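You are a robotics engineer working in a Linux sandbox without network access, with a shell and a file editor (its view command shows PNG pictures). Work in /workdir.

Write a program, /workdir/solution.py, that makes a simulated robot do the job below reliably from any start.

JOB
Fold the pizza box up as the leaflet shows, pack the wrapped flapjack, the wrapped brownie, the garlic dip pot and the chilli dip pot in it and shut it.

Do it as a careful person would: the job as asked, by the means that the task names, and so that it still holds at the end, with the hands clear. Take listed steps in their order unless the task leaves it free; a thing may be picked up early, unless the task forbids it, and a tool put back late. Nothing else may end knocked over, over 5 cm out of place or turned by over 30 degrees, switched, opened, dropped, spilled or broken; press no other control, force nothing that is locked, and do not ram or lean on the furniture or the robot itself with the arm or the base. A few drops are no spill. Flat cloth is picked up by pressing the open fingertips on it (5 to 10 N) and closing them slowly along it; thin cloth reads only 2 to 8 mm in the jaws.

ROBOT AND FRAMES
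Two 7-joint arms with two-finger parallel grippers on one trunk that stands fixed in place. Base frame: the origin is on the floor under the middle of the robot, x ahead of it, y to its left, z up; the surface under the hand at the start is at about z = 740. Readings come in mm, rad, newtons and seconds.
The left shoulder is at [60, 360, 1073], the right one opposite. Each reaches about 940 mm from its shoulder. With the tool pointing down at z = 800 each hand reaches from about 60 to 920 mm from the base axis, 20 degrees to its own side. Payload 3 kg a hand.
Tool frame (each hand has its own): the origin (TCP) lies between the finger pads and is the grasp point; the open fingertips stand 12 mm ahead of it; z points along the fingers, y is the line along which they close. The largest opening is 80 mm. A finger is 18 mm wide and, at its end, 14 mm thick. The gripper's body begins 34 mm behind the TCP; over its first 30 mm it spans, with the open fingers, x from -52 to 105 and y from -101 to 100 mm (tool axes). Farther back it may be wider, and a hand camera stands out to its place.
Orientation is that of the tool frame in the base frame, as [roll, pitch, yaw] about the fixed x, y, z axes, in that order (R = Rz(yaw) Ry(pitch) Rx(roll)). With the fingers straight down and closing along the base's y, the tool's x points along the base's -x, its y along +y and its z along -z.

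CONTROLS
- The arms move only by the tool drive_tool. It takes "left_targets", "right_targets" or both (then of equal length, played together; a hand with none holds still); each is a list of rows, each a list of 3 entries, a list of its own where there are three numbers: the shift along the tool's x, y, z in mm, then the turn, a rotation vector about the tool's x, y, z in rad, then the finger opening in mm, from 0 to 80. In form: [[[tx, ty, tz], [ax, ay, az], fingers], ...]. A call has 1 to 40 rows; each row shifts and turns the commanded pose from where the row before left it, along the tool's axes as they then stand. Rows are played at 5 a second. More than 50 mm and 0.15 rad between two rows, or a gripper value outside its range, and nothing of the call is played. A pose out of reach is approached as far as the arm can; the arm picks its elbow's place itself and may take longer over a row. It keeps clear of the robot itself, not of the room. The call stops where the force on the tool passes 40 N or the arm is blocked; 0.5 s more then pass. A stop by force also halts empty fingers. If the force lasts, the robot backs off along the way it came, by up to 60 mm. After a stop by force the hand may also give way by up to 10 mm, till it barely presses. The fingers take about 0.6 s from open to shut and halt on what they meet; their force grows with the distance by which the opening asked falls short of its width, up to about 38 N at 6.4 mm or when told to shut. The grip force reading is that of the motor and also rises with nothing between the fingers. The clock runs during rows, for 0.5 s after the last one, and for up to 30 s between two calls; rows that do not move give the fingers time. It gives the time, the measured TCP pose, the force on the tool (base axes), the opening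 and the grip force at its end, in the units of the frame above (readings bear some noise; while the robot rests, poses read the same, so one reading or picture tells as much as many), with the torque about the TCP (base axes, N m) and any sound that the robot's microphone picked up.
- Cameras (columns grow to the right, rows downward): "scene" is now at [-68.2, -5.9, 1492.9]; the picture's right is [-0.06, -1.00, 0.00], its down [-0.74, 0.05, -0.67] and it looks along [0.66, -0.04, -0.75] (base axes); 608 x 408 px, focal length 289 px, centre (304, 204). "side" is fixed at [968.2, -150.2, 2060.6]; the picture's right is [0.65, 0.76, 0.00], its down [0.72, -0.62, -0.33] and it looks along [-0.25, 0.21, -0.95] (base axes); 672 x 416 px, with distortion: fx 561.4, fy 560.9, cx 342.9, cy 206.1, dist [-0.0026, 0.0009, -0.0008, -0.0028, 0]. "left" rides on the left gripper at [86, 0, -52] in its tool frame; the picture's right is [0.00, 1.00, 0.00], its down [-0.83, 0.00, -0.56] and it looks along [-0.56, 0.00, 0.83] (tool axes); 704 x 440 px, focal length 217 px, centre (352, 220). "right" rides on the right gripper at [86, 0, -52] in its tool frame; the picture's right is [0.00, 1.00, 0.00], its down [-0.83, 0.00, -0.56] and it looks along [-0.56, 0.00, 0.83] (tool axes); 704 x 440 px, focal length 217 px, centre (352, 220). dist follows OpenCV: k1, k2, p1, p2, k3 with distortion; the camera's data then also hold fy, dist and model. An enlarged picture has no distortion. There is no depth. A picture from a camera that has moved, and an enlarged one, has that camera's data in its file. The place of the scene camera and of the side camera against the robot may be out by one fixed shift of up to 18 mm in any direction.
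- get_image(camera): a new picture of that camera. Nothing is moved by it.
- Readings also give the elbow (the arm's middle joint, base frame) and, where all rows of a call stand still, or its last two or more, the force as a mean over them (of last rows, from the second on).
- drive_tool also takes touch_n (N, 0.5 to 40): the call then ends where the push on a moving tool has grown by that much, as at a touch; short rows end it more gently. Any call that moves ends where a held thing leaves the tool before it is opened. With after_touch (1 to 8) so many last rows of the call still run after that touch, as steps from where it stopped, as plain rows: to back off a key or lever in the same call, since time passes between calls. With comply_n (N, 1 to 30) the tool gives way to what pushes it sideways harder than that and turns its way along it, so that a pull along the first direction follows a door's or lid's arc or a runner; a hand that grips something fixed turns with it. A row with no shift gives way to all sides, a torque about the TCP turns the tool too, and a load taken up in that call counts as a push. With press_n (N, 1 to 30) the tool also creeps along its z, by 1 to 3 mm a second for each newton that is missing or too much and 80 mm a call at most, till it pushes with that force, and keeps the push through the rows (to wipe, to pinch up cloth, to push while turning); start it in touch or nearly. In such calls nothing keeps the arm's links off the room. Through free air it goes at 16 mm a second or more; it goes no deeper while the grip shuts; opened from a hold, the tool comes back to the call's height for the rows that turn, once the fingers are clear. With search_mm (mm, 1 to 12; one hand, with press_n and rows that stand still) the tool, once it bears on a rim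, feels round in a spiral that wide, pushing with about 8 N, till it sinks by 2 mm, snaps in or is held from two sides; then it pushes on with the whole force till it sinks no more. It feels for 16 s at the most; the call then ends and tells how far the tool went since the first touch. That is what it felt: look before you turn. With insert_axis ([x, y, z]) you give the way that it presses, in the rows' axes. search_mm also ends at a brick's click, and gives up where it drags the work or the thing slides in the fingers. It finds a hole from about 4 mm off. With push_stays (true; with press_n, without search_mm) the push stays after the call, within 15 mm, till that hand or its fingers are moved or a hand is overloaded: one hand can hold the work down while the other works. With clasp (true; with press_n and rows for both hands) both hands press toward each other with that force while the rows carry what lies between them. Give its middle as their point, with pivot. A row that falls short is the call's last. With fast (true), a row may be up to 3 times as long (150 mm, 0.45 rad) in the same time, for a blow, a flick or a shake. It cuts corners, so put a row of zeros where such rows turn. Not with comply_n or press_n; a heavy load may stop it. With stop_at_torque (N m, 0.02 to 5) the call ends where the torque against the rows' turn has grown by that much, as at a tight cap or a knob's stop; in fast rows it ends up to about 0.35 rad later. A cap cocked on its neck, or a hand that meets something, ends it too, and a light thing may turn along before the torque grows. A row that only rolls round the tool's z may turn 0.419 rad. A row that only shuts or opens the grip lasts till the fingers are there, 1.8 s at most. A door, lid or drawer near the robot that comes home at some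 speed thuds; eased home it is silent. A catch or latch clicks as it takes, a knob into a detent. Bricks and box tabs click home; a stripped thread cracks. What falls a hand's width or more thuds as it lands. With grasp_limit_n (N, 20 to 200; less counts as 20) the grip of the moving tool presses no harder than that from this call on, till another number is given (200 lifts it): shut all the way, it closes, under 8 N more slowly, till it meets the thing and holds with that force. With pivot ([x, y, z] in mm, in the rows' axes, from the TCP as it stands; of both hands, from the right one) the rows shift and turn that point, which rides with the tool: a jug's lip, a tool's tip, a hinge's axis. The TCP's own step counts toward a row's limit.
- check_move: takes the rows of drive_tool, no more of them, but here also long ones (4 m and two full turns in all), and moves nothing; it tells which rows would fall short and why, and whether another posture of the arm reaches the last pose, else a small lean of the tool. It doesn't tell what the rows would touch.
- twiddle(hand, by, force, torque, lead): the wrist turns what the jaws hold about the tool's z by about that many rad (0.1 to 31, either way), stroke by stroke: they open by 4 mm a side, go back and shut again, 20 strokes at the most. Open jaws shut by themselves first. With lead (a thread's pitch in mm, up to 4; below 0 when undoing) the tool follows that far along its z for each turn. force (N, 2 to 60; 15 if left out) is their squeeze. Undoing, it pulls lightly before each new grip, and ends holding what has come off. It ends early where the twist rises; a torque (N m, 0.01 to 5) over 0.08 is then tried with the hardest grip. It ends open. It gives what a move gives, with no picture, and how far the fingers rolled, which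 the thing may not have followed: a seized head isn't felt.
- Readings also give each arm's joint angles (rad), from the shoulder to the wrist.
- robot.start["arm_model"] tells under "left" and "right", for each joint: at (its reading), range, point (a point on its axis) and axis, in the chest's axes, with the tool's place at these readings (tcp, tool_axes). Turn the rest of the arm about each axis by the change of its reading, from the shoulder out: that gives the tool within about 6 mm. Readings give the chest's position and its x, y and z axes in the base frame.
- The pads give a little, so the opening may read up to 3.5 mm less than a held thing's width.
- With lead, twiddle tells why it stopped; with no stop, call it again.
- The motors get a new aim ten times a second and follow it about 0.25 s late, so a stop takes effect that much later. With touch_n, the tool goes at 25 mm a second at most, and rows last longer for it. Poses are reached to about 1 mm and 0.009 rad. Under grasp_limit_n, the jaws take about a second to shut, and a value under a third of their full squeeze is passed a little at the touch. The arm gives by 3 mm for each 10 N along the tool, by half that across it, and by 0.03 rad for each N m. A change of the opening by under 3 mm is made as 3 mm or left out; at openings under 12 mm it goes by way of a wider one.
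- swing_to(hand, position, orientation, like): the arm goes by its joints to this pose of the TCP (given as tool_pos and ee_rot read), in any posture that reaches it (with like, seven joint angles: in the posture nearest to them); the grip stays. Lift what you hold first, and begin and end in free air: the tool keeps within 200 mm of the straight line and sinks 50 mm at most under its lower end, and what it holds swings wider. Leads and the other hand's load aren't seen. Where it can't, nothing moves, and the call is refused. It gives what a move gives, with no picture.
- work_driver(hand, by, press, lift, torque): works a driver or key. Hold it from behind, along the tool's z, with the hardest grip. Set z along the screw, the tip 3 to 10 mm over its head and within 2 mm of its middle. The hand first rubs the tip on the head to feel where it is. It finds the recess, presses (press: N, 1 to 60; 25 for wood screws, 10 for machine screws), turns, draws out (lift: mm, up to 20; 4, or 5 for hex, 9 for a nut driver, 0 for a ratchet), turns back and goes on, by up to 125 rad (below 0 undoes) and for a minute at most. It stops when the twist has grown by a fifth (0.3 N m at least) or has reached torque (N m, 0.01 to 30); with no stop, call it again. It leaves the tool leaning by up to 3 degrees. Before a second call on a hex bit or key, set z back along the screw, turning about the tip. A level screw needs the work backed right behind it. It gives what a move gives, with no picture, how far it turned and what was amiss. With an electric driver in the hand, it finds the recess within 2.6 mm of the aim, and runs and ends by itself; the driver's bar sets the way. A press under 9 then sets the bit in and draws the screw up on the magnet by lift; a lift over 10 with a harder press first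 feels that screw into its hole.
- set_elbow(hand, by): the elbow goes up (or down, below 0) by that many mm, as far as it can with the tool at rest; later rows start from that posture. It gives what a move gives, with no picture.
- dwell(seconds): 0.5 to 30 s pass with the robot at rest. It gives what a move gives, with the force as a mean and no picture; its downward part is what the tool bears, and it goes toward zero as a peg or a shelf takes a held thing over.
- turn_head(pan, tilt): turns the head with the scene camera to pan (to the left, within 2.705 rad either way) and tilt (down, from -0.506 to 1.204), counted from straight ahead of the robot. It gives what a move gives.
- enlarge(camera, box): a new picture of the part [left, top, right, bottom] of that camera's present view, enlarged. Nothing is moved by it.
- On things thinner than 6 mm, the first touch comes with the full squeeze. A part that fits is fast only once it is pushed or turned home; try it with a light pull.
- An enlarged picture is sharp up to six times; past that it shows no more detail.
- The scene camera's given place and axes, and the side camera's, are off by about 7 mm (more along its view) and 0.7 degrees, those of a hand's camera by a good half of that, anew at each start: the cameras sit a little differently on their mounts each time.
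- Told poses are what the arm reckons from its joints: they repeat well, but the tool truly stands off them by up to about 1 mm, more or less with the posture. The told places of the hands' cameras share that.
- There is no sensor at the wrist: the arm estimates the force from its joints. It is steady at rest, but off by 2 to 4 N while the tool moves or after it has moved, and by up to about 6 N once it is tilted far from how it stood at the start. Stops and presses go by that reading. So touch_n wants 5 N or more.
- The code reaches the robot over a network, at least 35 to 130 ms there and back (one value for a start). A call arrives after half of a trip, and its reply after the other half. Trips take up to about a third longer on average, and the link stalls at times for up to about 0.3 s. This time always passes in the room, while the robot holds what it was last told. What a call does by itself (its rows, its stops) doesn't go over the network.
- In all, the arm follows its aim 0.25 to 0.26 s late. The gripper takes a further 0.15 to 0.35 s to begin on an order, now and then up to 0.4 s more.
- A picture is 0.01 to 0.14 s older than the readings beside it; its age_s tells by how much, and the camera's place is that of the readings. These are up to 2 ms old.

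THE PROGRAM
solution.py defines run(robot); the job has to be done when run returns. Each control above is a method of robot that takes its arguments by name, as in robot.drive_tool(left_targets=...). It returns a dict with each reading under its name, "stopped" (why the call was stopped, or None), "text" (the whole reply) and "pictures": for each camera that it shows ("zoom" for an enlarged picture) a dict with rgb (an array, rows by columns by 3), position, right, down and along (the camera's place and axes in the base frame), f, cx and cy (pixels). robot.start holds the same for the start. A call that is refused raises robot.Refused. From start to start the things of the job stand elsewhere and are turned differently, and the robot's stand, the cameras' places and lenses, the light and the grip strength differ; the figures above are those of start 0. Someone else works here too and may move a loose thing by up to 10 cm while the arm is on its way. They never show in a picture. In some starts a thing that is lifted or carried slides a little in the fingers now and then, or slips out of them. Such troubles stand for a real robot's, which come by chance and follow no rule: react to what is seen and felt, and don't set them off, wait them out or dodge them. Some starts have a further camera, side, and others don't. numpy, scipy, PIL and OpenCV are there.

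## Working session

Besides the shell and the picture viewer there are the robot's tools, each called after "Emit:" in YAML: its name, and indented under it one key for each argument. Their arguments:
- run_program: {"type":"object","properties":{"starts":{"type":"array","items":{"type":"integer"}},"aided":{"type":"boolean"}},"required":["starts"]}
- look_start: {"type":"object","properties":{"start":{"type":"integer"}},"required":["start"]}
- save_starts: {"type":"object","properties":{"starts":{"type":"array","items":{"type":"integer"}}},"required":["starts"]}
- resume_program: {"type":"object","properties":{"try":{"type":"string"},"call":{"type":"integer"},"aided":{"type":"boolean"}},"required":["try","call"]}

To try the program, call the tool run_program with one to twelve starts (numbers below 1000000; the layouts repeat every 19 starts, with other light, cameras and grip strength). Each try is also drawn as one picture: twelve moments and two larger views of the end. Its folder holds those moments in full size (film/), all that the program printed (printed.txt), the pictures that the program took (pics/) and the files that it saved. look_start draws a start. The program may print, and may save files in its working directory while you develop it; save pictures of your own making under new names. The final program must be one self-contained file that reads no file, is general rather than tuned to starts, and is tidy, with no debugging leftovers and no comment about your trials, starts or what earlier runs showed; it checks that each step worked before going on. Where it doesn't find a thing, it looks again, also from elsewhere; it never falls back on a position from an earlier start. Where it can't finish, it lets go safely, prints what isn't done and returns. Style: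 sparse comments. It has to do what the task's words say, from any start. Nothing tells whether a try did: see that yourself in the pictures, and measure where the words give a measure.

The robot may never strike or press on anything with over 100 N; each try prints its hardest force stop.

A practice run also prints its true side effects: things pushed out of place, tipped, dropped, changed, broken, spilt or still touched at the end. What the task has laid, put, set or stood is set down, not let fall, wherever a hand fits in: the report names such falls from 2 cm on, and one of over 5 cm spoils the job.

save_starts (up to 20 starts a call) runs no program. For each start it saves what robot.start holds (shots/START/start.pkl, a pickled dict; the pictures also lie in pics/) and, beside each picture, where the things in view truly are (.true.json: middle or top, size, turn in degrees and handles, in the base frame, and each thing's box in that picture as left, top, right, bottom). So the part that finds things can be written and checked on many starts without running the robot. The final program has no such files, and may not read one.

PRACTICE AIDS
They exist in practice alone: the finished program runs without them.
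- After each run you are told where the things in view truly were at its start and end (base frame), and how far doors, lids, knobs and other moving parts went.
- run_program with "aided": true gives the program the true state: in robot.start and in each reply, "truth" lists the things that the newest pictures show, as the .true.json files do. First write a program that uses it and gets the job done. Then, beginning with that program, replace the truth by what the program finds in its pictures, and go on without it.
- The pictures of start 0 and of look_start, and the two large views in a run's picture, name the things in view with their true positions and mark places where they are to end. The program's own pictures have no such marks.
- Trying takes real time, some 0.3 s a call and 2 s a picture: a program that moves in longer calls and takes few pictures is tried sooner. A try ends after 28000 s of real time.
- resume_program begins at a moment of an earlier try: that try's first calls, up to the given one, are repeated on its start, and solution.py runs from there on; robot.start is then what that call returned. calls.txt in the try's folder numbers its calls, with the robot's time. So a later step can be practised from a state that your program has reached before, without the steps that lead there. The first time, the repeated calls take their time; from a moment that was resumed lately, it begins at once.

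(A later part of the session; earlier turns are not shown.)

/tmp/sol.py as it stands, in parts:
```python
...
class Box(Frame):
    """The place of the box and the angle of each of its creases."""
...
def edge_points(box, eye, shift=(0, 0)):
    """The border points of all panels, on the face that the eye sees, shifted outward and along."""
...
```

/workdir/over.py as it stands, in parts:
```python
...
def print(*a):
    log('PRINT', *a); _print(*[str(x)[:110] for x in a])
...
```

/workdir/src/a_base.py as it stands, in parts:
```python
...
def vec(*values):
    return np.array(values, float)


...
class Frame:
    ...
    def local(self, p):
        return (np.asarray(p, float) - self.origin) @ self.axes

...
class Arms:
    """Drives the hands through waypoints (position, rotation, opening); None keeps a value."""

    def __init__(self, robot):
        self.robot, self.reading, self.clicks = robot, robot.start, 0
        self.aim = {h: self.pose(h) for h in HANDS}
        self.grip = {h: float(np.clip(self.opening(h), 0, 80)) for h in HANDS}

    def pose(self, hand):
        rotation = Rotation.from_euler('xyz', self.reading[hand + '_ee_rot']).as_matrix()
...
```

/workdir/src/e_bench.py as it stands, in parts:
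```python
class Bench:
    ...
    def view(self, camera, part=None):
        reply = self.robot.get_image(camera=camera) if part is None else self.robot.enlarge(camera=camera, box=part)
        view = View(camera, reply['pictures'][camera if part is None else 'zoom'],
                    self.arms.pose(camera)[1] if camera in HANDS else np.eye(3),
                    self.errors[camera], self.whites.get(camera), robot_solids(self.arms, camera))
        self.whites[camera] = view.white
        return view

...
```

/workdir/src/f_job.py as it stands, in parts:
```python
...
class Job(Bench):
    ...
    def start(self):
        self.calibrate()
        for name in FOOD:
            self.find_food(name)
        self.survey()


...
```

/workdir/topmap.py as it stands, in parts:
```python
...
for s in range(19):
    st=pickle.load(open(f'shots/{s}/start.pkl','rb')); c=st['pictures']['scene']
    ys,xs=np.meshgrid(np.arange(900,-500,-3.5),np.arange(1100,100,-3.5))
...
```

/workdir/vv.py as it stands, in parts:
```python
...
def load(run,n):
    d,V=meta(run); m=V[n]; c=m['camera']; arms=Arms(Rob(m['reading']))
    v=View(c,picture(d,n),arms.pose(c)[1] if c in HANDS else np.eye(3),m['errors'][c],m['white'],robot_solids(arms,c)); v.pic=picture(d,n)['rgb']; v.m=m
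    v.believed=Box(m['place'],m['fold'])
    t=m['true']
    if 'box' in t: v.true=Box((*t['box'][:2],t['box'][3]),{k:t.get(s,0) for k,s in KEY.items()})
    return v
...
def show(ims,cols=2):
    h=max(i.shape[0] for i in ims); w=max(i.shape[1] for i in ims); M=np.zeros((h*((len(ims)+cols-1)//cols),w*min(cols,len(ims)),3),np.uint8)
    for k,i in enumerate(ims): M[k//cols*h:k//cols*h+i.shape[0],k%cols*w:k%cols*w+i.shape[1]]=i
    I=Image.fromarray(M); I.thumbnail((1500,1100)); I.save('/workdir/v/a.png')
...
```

```bash
cd /workdir && cat over.py; cat S R; cat x1.py; ls runs | tail; ls runs/057*
```

```text
# ---------------- development overlay ----------------
import sys, pickle, base64, zlib, traceback, time
np.set_printoptions(precision=1, suppress=True, linewidth=250)
_LOG = open('log.txt', 'w')
_print = print
def log(*a):
    _LOG.write(' '.join(str(x) for x in a) + '\n'); _LOG.flush()
def print(*a):
    log('PRINT', *a); _print(*[str(x)[:110] for x in a])
SH = {'left side': 'Ls', 'right side': 'Rs', 'left front ear': 'Lfe', 'right front ear': 'Rfe', 'left back ear': 'Lbe', 'right back ear': 'Rbe', 'front wall': 'Fw', 'wall top': 'Top', 'inner wall': 'In', 'back wall': 'Bw', 'lid': 'Lid', 'left lid wing': 'Lw', 'right lid wing': 'Rw', 'lid flap': 'Fl'}
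KEY = {('side', -1): 'Ls', ('side', 1): 'Rs', ('front ear', -1): 'Lfe', ('front ear', 1): 'Rfe', ('back ear', -1): 'Lbe', ('back ear', 1): 'Rbe', 'front': 'Fw', 'top': 'Top', 'inner': 'In', 'back': 'Bw', 'lid': 'Lid', ('wing', -1): 'Lw', ('wing', 1): 'Rw', 'flap': 'Fl'}
class Spy:
    def __init__(s, robot):
        s.r, s.start, s.Refused, s.n, s.job, s.true, s.last, s.t = robot, robot.start, robot.Refused, 0, None, {}, {}, 0
        s.note(robot.start); s.changes()
    def note(s, r):
        s.t = r.get('t', s.t)
        for t in r.get('truth') or []:
            k = SH.get(t['name'][10:])
            if k: s.true[k] = t['now']
            elif t['name'] == 'pizza box': s.true['box'] = vec(*t['centre'], t['yaw'], t['tilt'])
            elif t['name'] in FOOD or t['name'] == 'green board': s.true[t['name']] = vec(*t['centre'], t['yaw'], t.get('tilt', 0))
    def changes(s):
        o = []
        for k, v in s.true.items():
            if np.abs(v - s.last.get(k, 0)).max() > 1.5:
                s.last[k] = v; o.append(f"{k.replace('wrapped ', '').replace(' dip pot', '')}={v if np.isscalar(v) else v.astype(int)}")
        return ' '.join(o)
    def where(s):
        f, o = sys._getframe(2), []
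        while f:
            if f.f_globals is globals() and f.f_code.co_name not in ('go', 'run', 'carry_out', 'w', '<listcomp>', '<dictcomp>', '_run'): o.append(f'{f.f_code.co_name}:{f.f_lineno}')
            f = f.f_back
        return '<'.join(o[:2])
    def __getattr__(s, name):
        def call(**kw):
            s.n += 1
            try: r = getattr(s.r, name)(**kw)
            except s.Refused as e:
                log(f'[{s.n}] REFUSED', name, s.where(), e); raise
            s.note(r)
            if name in ('drive_tool', 'dwell', 'swing_to'):
                B, o = s.job.box, []
                for h in HANDS:
                    F = vec(*r.get(h + '_mean force', r[h + '_ft_force'])) @ B.axes
                    if h + '_targets' in kw or kw.get('hand') == h:
                        R = Rotation.from_euler('xyz', r[h + '_ee_rot']).as_matrix()
                        o.append(f"{h[0]}{B.local(r[h + '_tool_pos'] + R @ TIP).round().astype(int)}F{F.round().astype(int)}o{r[h + '_opening']:.0f}")
                    elif norm(F) > 7: o.append(f'({h[0]}F{F.round().astype(int)})')
                if name == 'swing_to': o.append(str(np.round(r[kw['hand'] + '_joint angles'], 1)))
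                extra = [l for l in r['text'].split('\n') if l and not l.startswith(('t:', 'left_', 'right_', 'chest', 'head', 'left joints', 'right joints', 'stops so far'))]
                log(f"[{s.n} {s.t:.0f}] {s.where()}", *o, ('STOP ' + r['stopped'][:100]) if r['stopped'] else '', extra or '', s.changes())
            return r
        return call
def _err(j):
    t = j.robot.true.get('box')
    return '' if t is None else f'err {np.r_[(j.box.origin - t[:3])[:2], wrap(j.box.yaw - t[3])]}'
def _wrap(cls, name, after):
    f = getattr(cls, name)
    def w(j, *a, **k):
        try: r = f(j, *a, **k)
        except Exception as e:
            log(f'  ## {name} raised {type(e).__name__} {e}'); raise
        after(j, r, *a); return r
    setattr(cls, name, w)
AG = []
_agreement = agreement
def agreement(views, box):
    AG.append(round(float(_agreement(views, box)), 2)); return AG[-1]
def _ag():
    o = list(AG); AG.clear(); return o
_wrap(Bench, 'calibrate', lambda j, r: log('  == calibrate', j.box.place, _err(j), _ag(), j.errors))
_wrap(Bench, 'survey', lambda j, r, *c: log(f'  == survey @{j.robot.n}', j.box.place, _err(j), _ag(), *[f"{KEY[k]} {j.angle(k):.0f}/{j.robot.true.get(KEY[k])}" for k in c], j.robot.changes()))
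_wrap(Bench, 'glance', lambda j, r, *c: log(f'  == glance @{j.robot.n}', _err(j), _ag(), j.robot.changes()))
def _food(j, r, name, *a):
    t = j.robot.true.get(name)
    log(f'  == food @{j.robot.n}', name, None if r is None else np.r_[r.origin, r.yaw], '' if t is None or r is None else f'err {np.r_[(r.origin - t[:3])[:2], wrap(r.yaw - t[3], 180)]}', SC)
    SC.clear()
SC = []
_match = match_food
def match_food(*a):
    r = _match(*a); SC.append(round(float(r[1]), 2)); return r
_wrap(Bench, 'find_food', _food); _wrap(Bench, 'see_food', _food)
_wrap(Table, 'better_place', lambda t, r, needs, box: r is not None and log('  == move to', r, 'margin', t.margin(needs, box.place[None]), '->', t.margin(needs, r[None]), 'edge', t.edge))
VIEWS = {}
def _view(j, v, camera, *a):
    r = {k: x for k, x in j.arms.reading.items() if k.startswith(HANDS)}
    VIEWS[j.robot.n] = dict(camera=camera, reading=r, place=j.box.place, fold=j.box.fold, true=dict(j.robot.true), errors=dict(j.errors), white=v.white, where=j.robot.where(), food={k: f.place for k, f in j.food.items()})
    open('views.pkl', 'wb').write(pickle.dumps(VIEWS))
_wrap(Bench, 'view', _view)
_carry = Job.carry_out
def _dump(j):
    d = {k: v for k, v in j.__dict__.items() if k not in ('robot', 'arms', 'scene', 'box', 'table', 'food')}
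    return dict(d=d, box=(j.box.place, j.box.fold), food={k: (v.origin, v.axes) for k, v in j.food.items()}, table=dict(j.table.__dict__))
def carry_out(j, name, *a):
    if name in SKIP: return True
    log(f'#### {name} @{j.robot.n} t={j.robot.t}')
    STATES[name] = (j.robot.n, _dump(j)); open('states.pkl', 'wb').write(zlib.compress(pickle.dumps(STATES)))
    if name == UNTIL: raise SystemExit
    return _carry(j, name, *a)
Job.carry_out = carry_out
STATES, SKIP = {}, []
_init = Job.__init__
def __init__(j, robot):
    _init(j, robot); robot.job = j
    if RESUME:
        name, n, st = pickle.loads(zlib.decompress(base64.b64decode(RESUME)))
        robot.n = n; j.__dict__.update(st['d']); j.box = Box(*st['box']); j.table.__dict__.update(st['table'])
        j.food = {k: Frame(*v) for k, v in st['food'].items()}
        names = [s[0] for s in j.steps()]; SKIP.extend(names[:names.index(name)])
        j.start = lambda: setattr(j, 'scene', j.view('scene'))
Job.__init__ = __init__
_run = run
def run(robot):
    t0 = time.process_time(); spy = Spy(robot)
    try: _run(spy)
    except SystemExit: pass
    except Exception: log(traceback.format_exc()); _print('EXC', traceback.format_exc()[-300:])
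    log('END', spy.t, 'cpu', round(time.process_time() - t0), {k: v for k, v in spy.true.items()})
#!/bin/bash
# ./S RUN [grep-pattern]  : summary lines of a run's log
for d in $(ls -d runs/$1 2>/dev/null || ls -d runs/$1*); do echo "--- $d"; grep -E "${2:-^####|==|##|STOP|PRINT|REFUSED|END|Trace|heard|reach}" $d/log.txt | sed -E 's/ +/ /g; s/\[ /[/g; s/ \]/]/g' | cut -c1-${W:-170}; done
#!/bin/bash
# ./R RUN from-pattern to-pattern : the full log between two patterns
sed -n "/$2/,/${3:-END}/p" $(ls -d runs/$1 2>/dev/null || ls -d runs/$1*)/log.txt | sed -E 's/ +/ /g; s/\[ /[/g; s/ \]/]/g' | cut -c1-${W:-200}

def _run(robot):
    j = Job(robot); j.box = Box((587.5, 201.5, 91.5), {}); arms = j.arms
    for c in j.errors: j.errors[c] = vec(*ERR[c])
    j.survey()
    side = 1; holder, worker = HANDS[::side]
    def holding(box, z): return box.sub(91.5 * side, -15, 90 - 90 * side)((15, 0, z), down(0, 4), 0)
    def arc(box, angle, gap, rise=-1): return j.at_edge(box.sub(91.5 * side, -72, 90 + 90 * side), -side, angle, 222.3 + gap, angle / 4, rise)
    for push, mode in ((6, 'steps'), (6, 'drop'), (10, 'steps'), (10, 'drop'), (6, 'drop')):
        log('#### try', push, mode)
        try:
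            j.approach({holder: lambda box: holding(box, 10), worker: lambda box: arc(box, 0, 12, 12)})
            arms.press([holder], 16); box = j.box
            arms.go({worker: [arc(box, 0, 6, 4)] + [arc(box, 0, gap, -1.5) for gap in (5, 0, -push)] + STILL}, step=5)
            if mode == 'steps':
                for a in (1, 3, 6, 10, 13, 16, 19, 22): arms.go({worker: [arc(box, a, -push)] + STILL * 2}, step=9)
            else:
                arms.go({worker: [arc(box, a, -push) for a in (1, 2, 3.5, 5, 7.5, 10, 12.5, 15, 17.5)] + STILL * 2})
            arms.go({worker: [arc(box, 22 if mode == 'steps' else 17.5, 14)] + STILL * 3}, step=8)
        except Trouble as t:
            j.let_go()
import pickle as _p
ERR = {'scene': [10.15, -0.86, 9.27, -0.55, -0.61, 0.19], 'left': [-0.9, -1.48, 0.88, -0.14, 0.08, -0.13], 'right': [-1.27, 0.99, 4.41, -0.24, 0.03, -0.22]}
054_start14
054_start9
055_start1
055_start14
055_start9
056_start14
057_start0
057_start1
057_start5
057_start9
runs/057_start0:
calls.txt
film
film.png
log.txt
pics
printed.txt
solution.py
states.pkl
views.pkl

runs/057_start1:
calls.txt
film
film.png
log.txt
pics
printed.txt
solution.py
states.pkl
views.pkl

runs/057_start5:
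calls.txt
film
film.png
log.txt
pics
printed.txt
solution.py
states.pkl
views.pkl

runs/057_start9:
calls.txt
film
film.png
log.txt
pics
printed.txt
solution.py
states.pkl
views.pkl
```

```bash
cd /workdir && W=220 ./R 057_start0/ '==' END; echo; W=200 ./S 057_start1/
```

```text
 == calibrate [675.9 190.2 -6.] err [-0.1 0.2 0.] [0.9, 0.89, 0.89, 0.97, 1.0, 0.91] {'scene': array([4.7, -10.5, 11.3, 1.3, 0.5, 0.1]), 'left': array([-1. , -3.7, -0.3, -0.1, -0.1, -0.4]), 'right': array([2.8, 0.9, -1.3
 == food @12 wrapped flapjack [616. -160.2 750. 15.] err [-1. -1.2 2.] [0.95]
 == food @13 wrapped brownie [633.7 -235.7 750. 15.] err [-0.3 -1.7 2.] [0.97]
 == food @14 garlic dip pot [637.5 -70. 750. 0.] err [-2.5 1. -13.] [0.88]
 == food @15 chilli dip pot [560. -90. 750. 0.] err [2. -1. -13.] [0.94]
[16 20] travel:194<survey:749 l[-120 128 250]F[-2 1 3]o80 r[-91 -150 250]F[-1 0 1]o80 
 == survey @19 [676.2 190. -6.] err [0.2 -0. 0.] [0.95] 
#### first side eased @19 t=19.8
 == move to [590 190 85] margin [-243.9] -> [36.] edge 344.0
[20 23] travel:194<approach:772 l[34 165 75]F[-3 0 3]o0 r[-110 -75 76]F[0 0 -1]o0 
 == glance @22 err [0.2 -0. 0.] [0.96] 
[23 26] travel:194<approach:774 l[35 165 9]F[-1 0 2]o0 r[-110 -75 9]F[-1 2 2]o0 
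[24 28] press:215<slide:799 l[35 165 3]F[-2 1 5]o0 r[-110 -75 3]F[-3 0 5]o0 
[25 29] press:221<slide:799 l[35 165 3]F[-3 2 11]o0 r[-110 -75 3]F[-3 -1 9]o0 
[26 37] slide:802<settle:790 l[-237 47 3]F[0 -1 4]o0 r[-17 -128 3]F[-2 0 3]o0 STOP stopped in row 34 (left hand): the force on the tool passed its limit at 40 N (the readings are from ['stopped in row 34 (left hand): the
PRINT first side eased: stopped in row 34 (left hand): the force on the tool passed its limit at 40 N (the readings are from after the stop); the commanded pose is now the measured one
[27 38] let_go:1203 l[-237 47 3]F[0 -1 2]o14 r[-17 -128 3]F[-2 0 2]o14 
[28 40] let_go:1206 l[-237 48 53]F[-2 0 0]o14 r[-17 -128 53]F[0 0 -1]o14 box=[572 150 754 59 4] Bw=-2.9 Lid=-4.3
[29 43] travel:194<survey:749 l[-121 129 250]F[-2 1 2]o14 r[-91 -151 250]F[-2 2 0]o14 box=[573 150 752 59 4]
[33 47] travel:194<survey:749 l[118 77 250]F[-1 1 2]o14 r[-124 -67 250]F[0 2 0]o14 
[37 51] travel:194<survey:749 l[169 107 250]F[0 1 1]o14 r[-72 -37 250]F[0 1 0]o14 
[41 55] travel:194<survey:749 l[67 46 250]F[-1 1 3]o14 r[-175 -98 250]F[0 1 0]o14 
 ## survey raised Lost the box
PRINT Cannot find the box.
[45 58] let_go:1203 l[68 46 250]F[-2 2 4]o28 r[-174 -98 250]F[0 1 0]o28 
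[46 60] let_go:1206 l[68 46 301]F[-2 3 0]o28 r[-174 -99 300]F[1 0 0]o28 
PRINT Not done: first side eased, second side eased, first side up, second side up, back ears in, front ears in, front wall eased, front wall up, front wall rolled over, back wall up, first wing in, second wing in, flap 
END 59.8 cpu 9 {'box': array([573., 150., 752., 59., 4.]), 'wrapped flapjack': array([617., -159., 761., -167., 0.]), 'wrapped brownie': array([634., -234., 763., -167., 0.]), 'garlic dip pot': array([640., -71., 765., -

--- runs/057_start1/
 == calibrate [602.6 187.8 29.6] err [0.6 0.8 0.6] [1.0, 1.0, 1.0, 1.0, 1.0, 0.99] {'scene': array([-7.1, 10.1, -4.7, 0.1, 0. , 0.5]), 'left': array([-3.4, -0.5, 5.3, -0.4, 0.1, 0.3]), 'right': array(
 == food @12 wrapped flapjack [576.5 -166.7 750. -45.] err [2.5 1.3 -7.] [0.9]
 == food @13 wrapped brownie [526.4 -225.8 750. -30.] err [0.4 2.2 8.] [0.86]
 == food @14 garlic dip pot [657.5 -130. 750. 0.] err [0.5 1. 38.] [0.91]
 == food @15 chilli dip pot [592.5 -77.5 750. 0.] err [1.5 1.5 38.] [0.96]
 == survey @19 [602.5 187.8 29.5] err [0.5 0.8 0.5] [0.99] 
#### first side eased @19 t=19.7
 == move to [560 250 85] margin [-101.8] -> [20.] edge 248.0
 == glance @22 err [0.5 0.8 0.5] [0.97] 
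[26 36] slide:802<settle:790 l[7 200 4]F[1 1 0]o0 r[-55 -42 4]F[0 0 2]o0 STOP stopped in row 34 (right hand): the force on the tool passed its limit at 40 N (the readings are fro ['stopped in row 34 (
PRINT first side eased: stopped in row 34 (right hand): the force on the tool passed its limit at 40 N (the readings are from after the stop); the commanded pose is now the measured one
 == survey @32 [564.3 241.5 69.9] err [0.3 0.5 -0.1] [0.03, 0.03, 0.03, 0.04, 0.98] Rs 1/0.0 
 == move to [560 250 85] margin [-8.] -> [20.] edge 248.0
 == glance @35 err [0.3 0.5 -0.1] [0.97] 
 == survey @43 [561.4 251.3 83.1] err [-0.6 0.3 0.1] [0.99] 
 == move to [550 250 90] margin [8.] -> [19.8] edge 248.0
 == glance @46 err [-0.6 0.3 0.1] [0.97] 
 == survey @54 [552.7 250. 89.3] err [-0.3 1. 0.3] [0.98] 
 == glance @57 err [-0.3 1. 0.3] [1.0] 
 == survey @71 [551.7 252.3 89.] err [-0.3 1.3 -0.] [0.95] Rs 10/10.4 
#### second side eased @71 t=108.8
 == glance @74 err [-0.3 1.3 -0.] [0.97] 
 == survey @87 [551.9 251.5 88.8] err [-0.1 0.5 -0.2] [0.96] Ls 11/10.6 
#### first side up @87 t=135.7
 == glance @90 err [-0.1 0.5 -0.2] [0.97] 
 == survey @110 [553. 251.2 89.] err [0. 0.2 -0.] [0.97] Rs 90/94.0 
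#### second side up @110 t=170.0
 == glance @113 err [0. 0.2 -0.] [1.0] 
 == survey @130 [554.8 256. 88.7] err [-0.2 1. -0.3] [0.98] Ls 96/89.0 
#### back ears in @130 t=202.0
 == move to [530 210 -10] margin [-202.2] -> [23.2] edge 248.0
 == glance @132 err [-0.2 1. -0.3] [1.0] 
 == survey @140 [531.3 212.2 -10.2] err [0.3 1.2 -0.2] [0.99] 
 == glance @143 err [0.3 1.2 -0.2] [0.97] 
 == survey @156 [532. 212.6 -10.2] err [0. 0.6 -0.2] [1.0] Rbe 93/88.0 Lbe 92/88.9 
#### front ears in @156 t=248.9
 == glance @159 err [0. 0.6 -0.2] [0.97] 
 == survey @172 [533. 212.7 -10.2] err [0. 0.7 -0.2] [1.0] Rfe 89/93.0 Lfe 92/88.4 
#### front wall eased @172 t=281.4
 == glance @174 err [0. 0.7 -0.2] [1.0] 
 == survey @183 [533.4 210.6 -10.3] err [0.4 0.6 -0.3] [1.0] Fw 12/12.3 
#### front wall up @183 t=302.1
 == glance @186 err [0.4 0.6 -0.3] [0.99] 
 == survey @195 [534.6 213. -10.8] err [-0.4 1. 0.2] [0.97] Fw 45/44.9 
#### front wall rolled over @195 t=322.4
 == move to [540 230 -5] margin [8.] -> [18.8] edge 248.0
 == glance @197 err [-0.4 1. 0.2] [0.96] 
 == survey @205 [540.8 229.6 -5.1] err [-0.2 0.6 -0.1] [0.96] 
 == glance @208 err [-0.2 0.6 -0.1] [0.99] 
[220 362] pinch:777<latch_tabs:1008 (lF[-8 4 34]) r[-49 -92 10]F[-1 -6 12]o9 STOP stopped in row 3 (left hand): the force on the tool passed its limit at 58 N (the readings are from ['stopped in row 3
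PRINT front wall rolled over: stopped in row 3 (left hand): the force on the tool passed its limit at 58 N (the readings are from after the stop); the commanded pose is now the measured one
 ## survey raised Lost the box
PRINT Cannot find the box.
PRINT Not done: front wall rolled over, back wall up, first wing in, second wing in, flap in, wrapped flapjack packed, wrapped brownie packed, garlic dip pot packed, chilli dip pot packed, food counte
END 387.3 cpu 21 {'box': array([523., -86., 775., 97., 8.]), 'wrapped flapjack': array([574., -168., 761., 142., 0.]), 'wrapped brownie': array([526., -228., 763., 142., 0.]), 'garlic dip pot': array(
```

View /workdir/runs/057_start0/film.png

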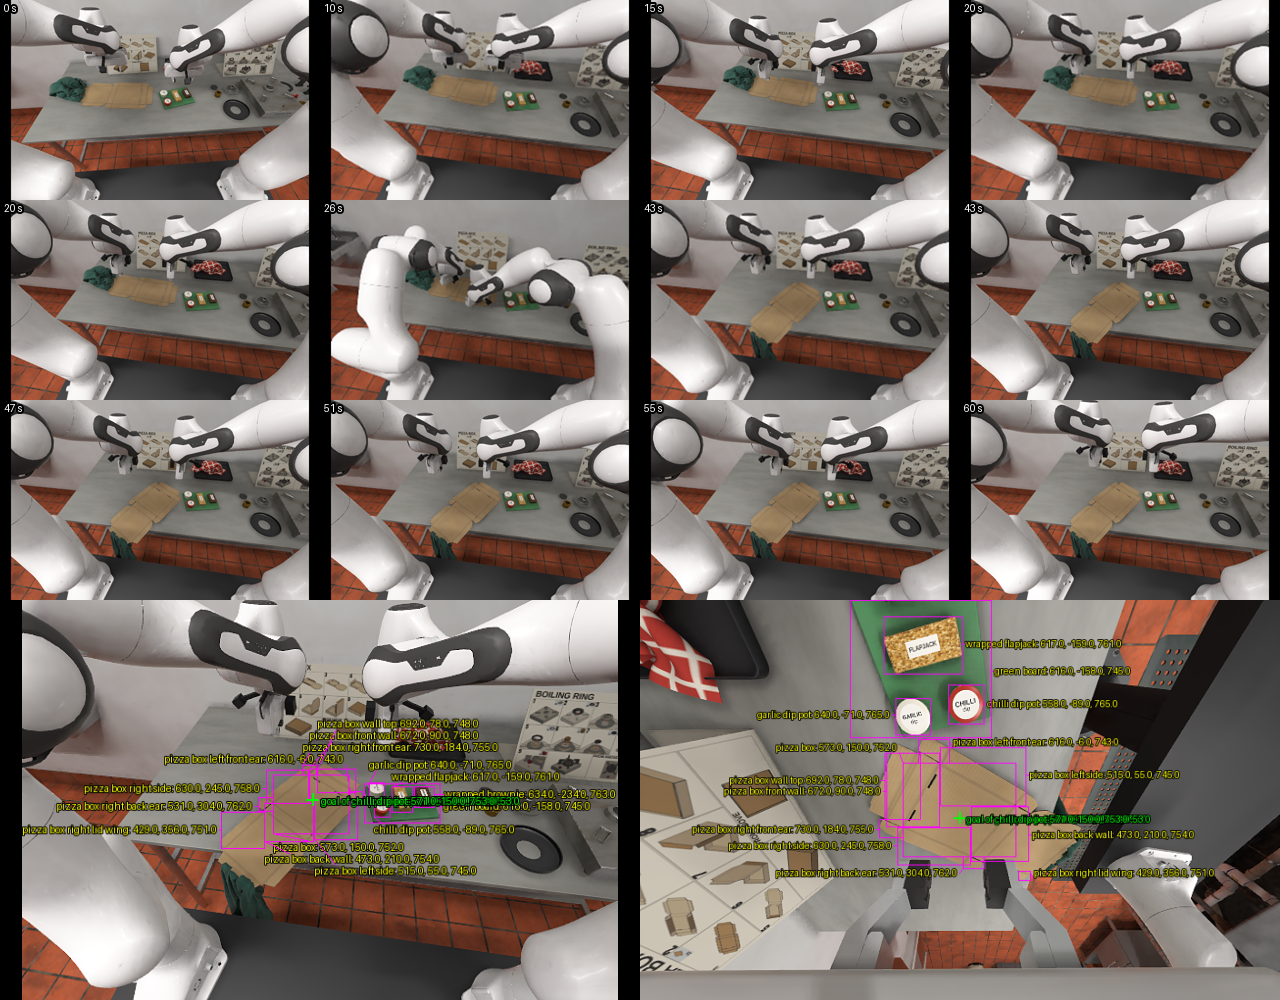

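```bash
cd /workdir && ls runs/057_start0/pics | head -40; sed -n 20,30p runs/057_start0/calls.txt | cut -c1-300; cat vv.py; cat tm.py
```

```text
000_left.json
000_left.png
000_right.json
000_right.png
000_scene.json
000_scene.png
000_side.json
000_side.png
003_left.json
003_left.png
004_right.json
004_right.png
007_left.json
007_left.png
008_right.json
008_right.png
010_left.json
010_left.png
011_right.json
011_right.png
012_scene.json
012_scene.png
013_zoom.json
013_zoom.png
014_zoom.json
014_zoom.png
015_zoom.json
015_zoom.png
016_zoom.json
016_zoom.png
018_left.json
018_left.png
020_right.json
020_right.png
021_scene.json
021_scene.png
023_left.json
023_left.png
024_right.json
024_right.png
20 23.2 s drive_tool
21 23.3 s get_image
22 23.5 s get_image
23 25.8 s drive_tool
24 27.8 s drive_tool
25 29.0 s drive_tool
26 36.8 s drive_tool
27 38.4 s drive_tool
28 39.8 s drive_tool
29 42.7 s drive_tool
30 42.8 s get_image
"""offline views of a run"""
import glob,json,pickle,zlib,sys,os
from PIL import Image
exec(''.join(open(f).read() for f in sorted(glob.glob('/workdir/src/[a-f]_*.py'))))
np.set_printoptions(precision=1,suppress=True,linewidth=200)
KEY = {('side', -1): 'Ls', ('side', 1): 'Rs', ('front ear', -1): 'Lfe', ('front ear', 1): 'Rfe', ('back ear', -1): 'Lbe', ('back ear', 1): 'Rbe', 'front': 'Fw', 'top': 'Top', 'inner': 'In', 'back': 'Bw', 'lid': 'Lid', ('wing', -1): 'Lw', ('wing', 1): 'Rw', 'flap': 'Fl'}
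class Rob:
    def __init__(s,r): s.start=r
def picture(d,n):
    ns=[int(l.split()[0]) for l in open(d+'/calls.txt') if 'get_image' in l or 'enlarge' in l]
    fs=sorted((f for f in glob.glob(f'{d}/pics/*.png') if '/000_' not in f),key=lambda f:int(os.path.basename(f).split('_')[0]))
    f=fs[ns.index(n)-len(ns)]; p={k:np.array(v) for k,v in json.load(open(f[:-3]+'json')).items()}; p['rgb']=np.array(Image.open(f).convert('RGB')); return p
_V={}
def meta(run):
    d=sorted(glob.glob(f'/workdir/runs/{run}*'))[0]
    if d not in _V: _V[d]=pickle.load(open(d+'/views.pkl','rb'))
    return d,_V[d]
def load(run,n):
    d,V=meta(run); m=V[n]; c=m['camera']; arms=Arms(Rob(m['reading']))
    v=View(c,picture(d,n),arms.pose(c)[1] if c in HANDS else np.eye(3),m['errors'][c],m['white'],robot_solids(arms,c)); v.pic=picture(d,n)['rgb']; v.m=m
    v.believed=Box(m['place'],m['fold'])
    t=m['true']
    if 'box' in t: v.true=Box((*t['box'][:2],t['box'][3]),{k:t.get(s,0) for k,s in KEY.items()})
    return v
def draw(v,box,k=2,reach=4,crop=True):
    im=cv2.resize(v.pic,None,fx=k,fy=k,interpolation=cv2.INTER_CUBIC); P=lambda p:tuple(np.int32((p+.5)*k))
    e=Edges(v,box,reach); spots=v.pixels(edge_points(box,v.eye.origin)); miss=np.full(len(e.seen),99.); miss[e.seen]=e.misses(box)
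    for p in spots[~e.use]: cv2.circle(im,P(p.clip(-9,3000)),0,(0,0,255),-1)
    for p,m,s in zip(spots[e.use],miss,e.scale): cv2.circle(im,P(p),1,(0,255,0) if abs(m)<max(2,s) else (255,255,0) if m<99 else (255,0,0),-1)
    if crop:
        lo=np.clip(spots.min(0)-15,0,v.size[::-1])*k; hi=np.clip(spots.max(0)+15,0,v.size[::-1])*k; im=im[int(lo[1]):int(hi[1]),int(lo[0]):int(hi[0])]
    return im
def show(ims,cols=2):
    h=max(i.shape[0] for i in ims); w=max(i.shape[1] for i in ims); M=np.zeros((h*((len(ims)+cols-1)//cols),w*min(cols,len(ims)),3),np.uint8)
    for k,i in enumerate(ims): M[k//cols*h:k//cols*h+i.shape[0],k%cols*w:k%cols*w+i.shape[1]]=i
    I=Image.fromarray(M); I.thumbnail((1500,1100)); I.save('/workdir/v/a.png')
if __name__=='__main__':
    vs=[load(sys.argv[1],int(n)) for n in sys.argv[2].split(',')]
    show([draw(v,getattr(v,sys.argv[3] if len(sys.argv)>3 else 'true')) for v in vs])
"""python3 tm.py RUN step1,step2 [NEEDS] : table maps"""
from vv import *
d,V=meta(sys.argv[1]); S=pickle.loads(zlib.decompress(open(d+'/states.pkl','rb').read())); ims=[]
for st in sys.argv[2].split(','):
    k=[k for k in S if k.startswith(st)][0]; n,s=S[k]; T=Table(); T.__dict__.update(s['table']); box=Box(*s['box'])
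    m=max(i for i in V if i<=n and V[i]['camera']=='scene'); v=load(sys.argv[1],m)
    a=np.uint8(v.from_above(np.float32(v.pic)).clip(0,255)); a=cv2.resize(a,None,fx=3,fy=3)
    for room,c in zip(T.room,((255,0,0),(255,0,255))):
        cs,_=cv2.findContours(cv2.resize(np.uint8(room<0),None,fx=3,fy=3,interpolation=0),cv2.RETR_LIST,cv2.CHAIN_APPROX_NONE); cv2.drawContours(a,cs,-1,c,1)
    N=globals()[sys.argv[3] if len(sys.argv)>3 else 'FOR_WALLS']
    for pts,c in ((N.bare,(0,255,0)),(N.low,(0,255,255))):
        x,y=placed(pts,box.place[None])
        for p in zip((y[0]+500)/4*3,(x[0]-100)/4*3): cv2.circle(a,tuple(np.int32(p)),1,c,-1)
    print(k,box.place,T.margin(N,box.place[None]))
    ims.append(a[::-1,::-1][:, 100:900].copy())
show(ims)
```

```bash
cd /workdir && python3 - <<'E'
from vv import *
import json
ims=[]
for f in ('000_side','003_left','007_left','010_left'):
    ims.append(np.array(Image.open(f'runs/057_start0/pics/{f}.png').convert('RGB')))
show(ims)
E
cp v/a.png v/b.png; python3 tm.py 057_start0 first FOR_SIDES; cat shots/0/pics/000_side.true.json 2>/dev/null | head -c 600; ls shots/0 shots/0/pics
```

```text
first side eased [676.2 190.   -6. ] [-243.9]
{"time_s": 0.0, "things": [{"name": "pizza box", "centre": [676.0, 190.0, 741.0], "size": [183.0, 193.0, 3.0], "yaw": -6.0, "tilt": 0, "foot_top_z": [740.0, 743.0], "box": [313, 164, 419, 266]}, {"name": "wrapped flapjack", "centre": [617.0, -159.0, 761.0], "size": [100.0, 42.0, 22.0], "yaw": -167.0, "tilt": 0, "foot_top_z": [750.0, 772.0], "box": [214, 267, 259, 307]}, {"name": "pizza box inside", "top": [676.0, 192.0, 743.0], "size": [156.0, 156.0], "yaw": -6.0}, {"name": "wrapped brownie", "centre": [634.0, -234.0, 763.0], "size": [75.0, 46.0, 26.0], "yaw": -167.0, "tilt": 0, "foot_top_z": shots/0:
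pics
start.pkl

shots/0/pics:
000_left.json
000_left.png
000_left.true.json
000_right.json
000_right.png
000_right.true.json
000_scene.json
000_scene.png
000_scene.true.json
000_side.json
000_side.png
000_side.true.json
```

View /workdir/v/b.png

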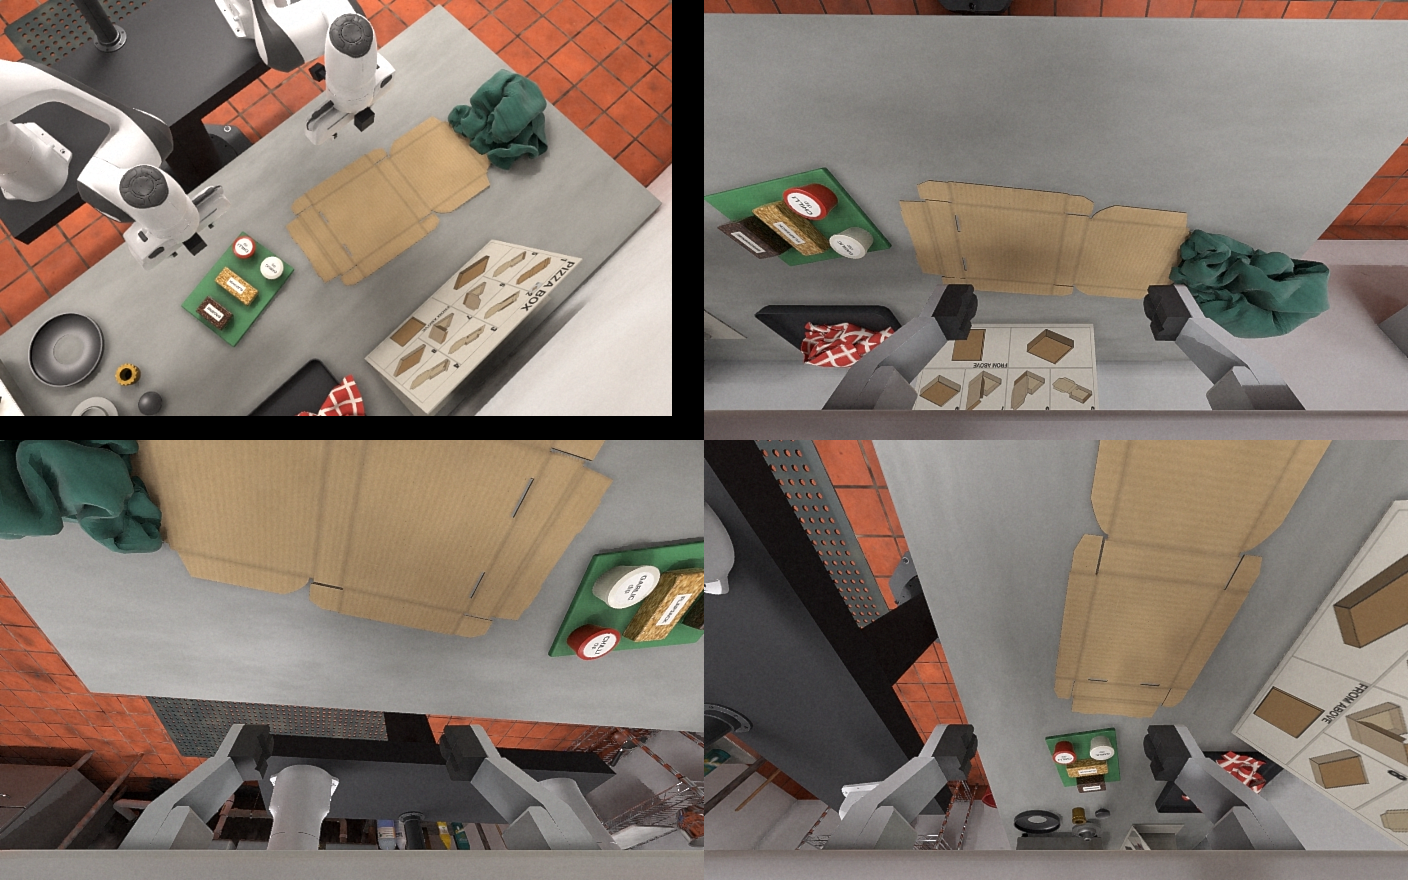

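View /workdir/v/a.png

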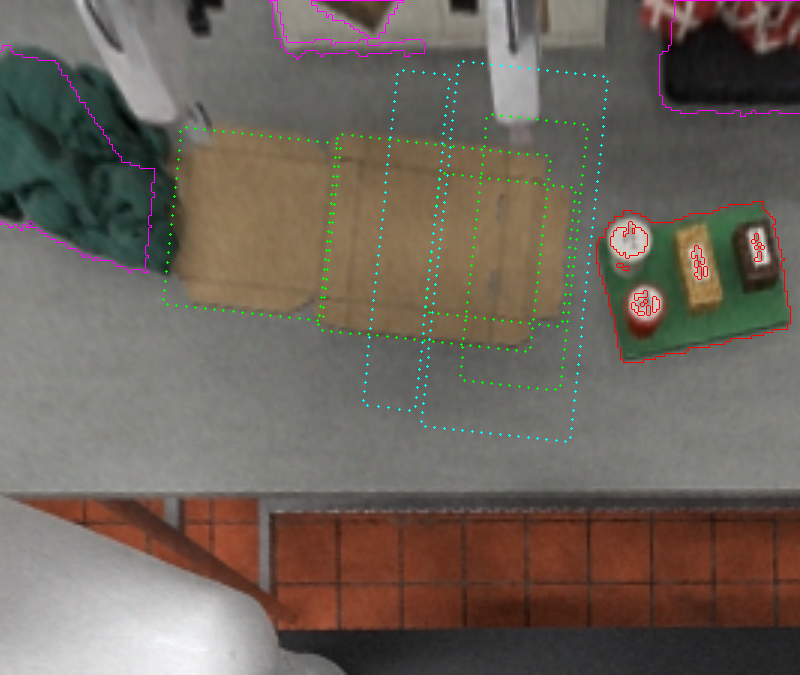

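```bash
cd /workdir && ls runs/057_start0/film; cat runs/057_start0/printed.txt | head -30; python3 - <<'E'
from vv import *
import glob
fs=sorted(glob.glob('runs/057_start0/pics/*left.png'))
print(fs)
ims=[np.array(Image.open(f).convert('RGB')) for f in fs[4:8]]
show(ims)
E
```

```text
00_0s.png
01_10s.png
02_15s.png
03_20s.png
04_20s.png
05_26s.png
06_43s.png
07_43s.png
08_47s.png
09_51s.png
10_55s.png
11_60s.png
first side eased: stopped in row 34 (left hand): the force on the tool passed its limit at 40 N (the readings 
Cannot find the box.
Not done: first side eased, second side eased, first side up, second side up, back ears in, front ears in, fro
['runs/057_start0/pics/000_left.png', 'runs/057_start0/pics/003_left.png', 'runs/057_start0/pics/007_left.png', 'runs/057_start0/pics/010_left.png', 'runs/057_start0/pics/018_left.png', 'runs/057_start0/pics/023_left.png', 'runs/057_start0/pics/035_left.png', 'runs/057_start0/pics/039_left.png', 'runs/057_start0/pics/043_left.png', 'runs/057_start0/pics/047_left.png']
```

View /workdir/v/a.png

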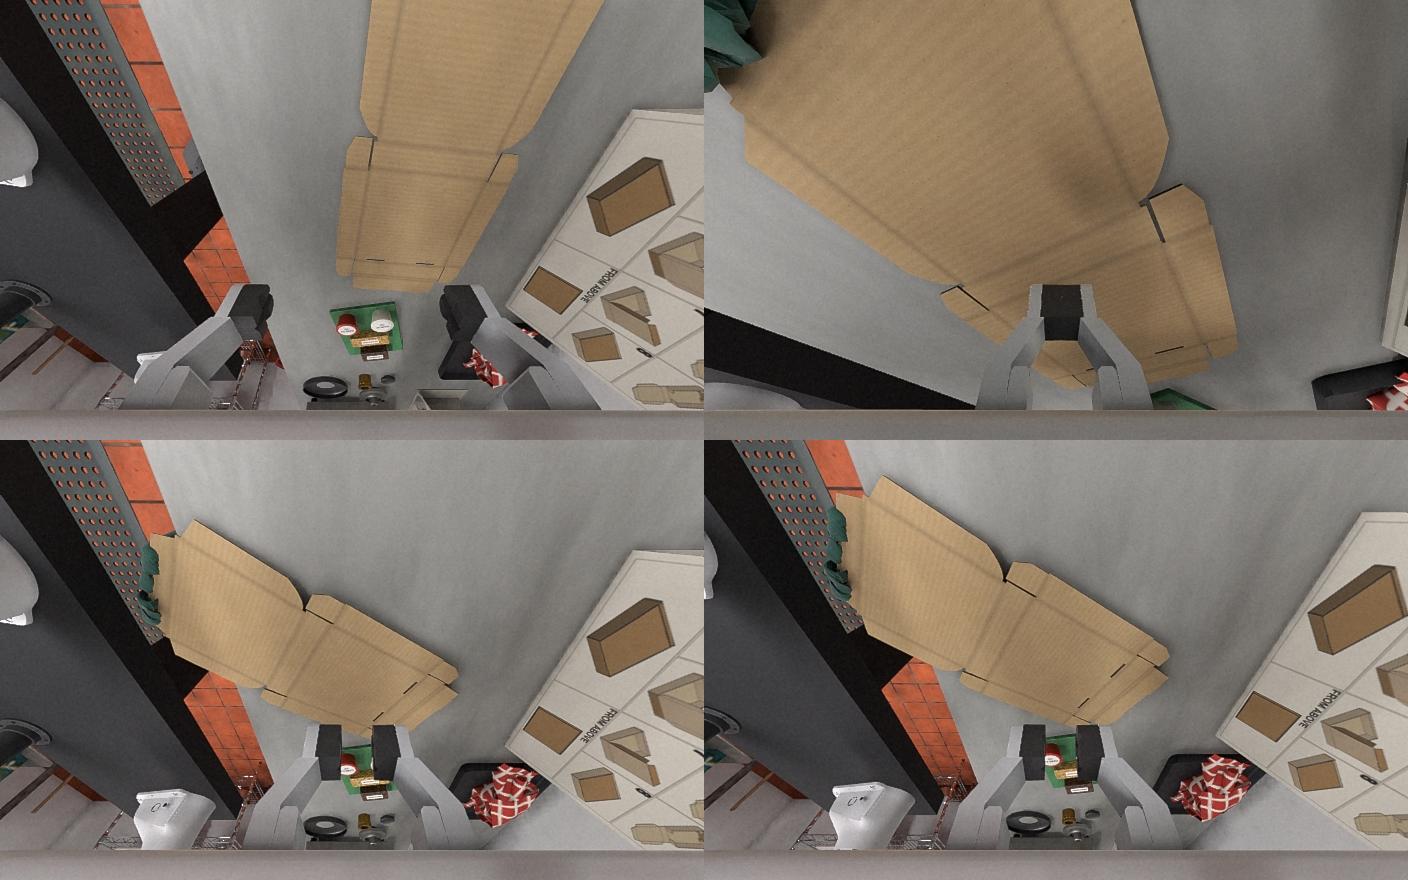

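```bash
cd /workdir && cat > lay3.py <<'E'
from vv import *
ims=[]
for s in range(19):
    st=pickle.load(open(f'shots/{s}/start.pkl','rb'))
    cam='side' if 'side' in st['pictures'] else 'scene'
    p=st['pictures'][cam]
    T=json.load(open(f'shots/{s}/pics/000_{cam}.true.json'))['things']
    b=[t for t in T if t['name']=='pizza box'][0]
    box=Box((*b['centre'][:2],b['yaw']),{})
    eye=Frame(p['position'],np.column_stack([p[k] for k in ('right','down','along')]))
    G=np.stack(np.meshgrid(np.arange(1000,150,-3.),np.arange(850,-350,-3.),[740.],indexing='ij'),-1)[:,:,0]
    q=eye.local(G); px=np.float32(vec(p['cx'],p['cy'])+p['f']*q[...,:2]/q[...,2:])
    a=cv2.remap(np.array(p['rgb']),px,None,cv2.INTER_LINEAR)
    for pt in edge_points(box,eye.origin)[::3]: cv2.circle(a,(int((850-pt[1])/3),int((1000-pt[0])/3)),0,(255,0,255),-1)
    cv2.putText(a,f"{s} {b['centre'][:2]} {b['yaw']}",(3,14),0,.45,(255,255,0),1)
    ims.append(a)
show(ims,4)
E
python3 lay3.py; python3 -c "
from PIL import Image
a=Image.open('/workdir/runs/057_start0/film/04_20s.png');b=Image.open('/workdir/runs/057_start0/film/11_60s.png');print(a.size)
M=Image.new('RGB',(a.width*2,a.height));M.paste(a,(0,0));M.paste(b,(a.width,0));M.save('/workdir/v/b.png')"
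```

```text
(640, 400)
```

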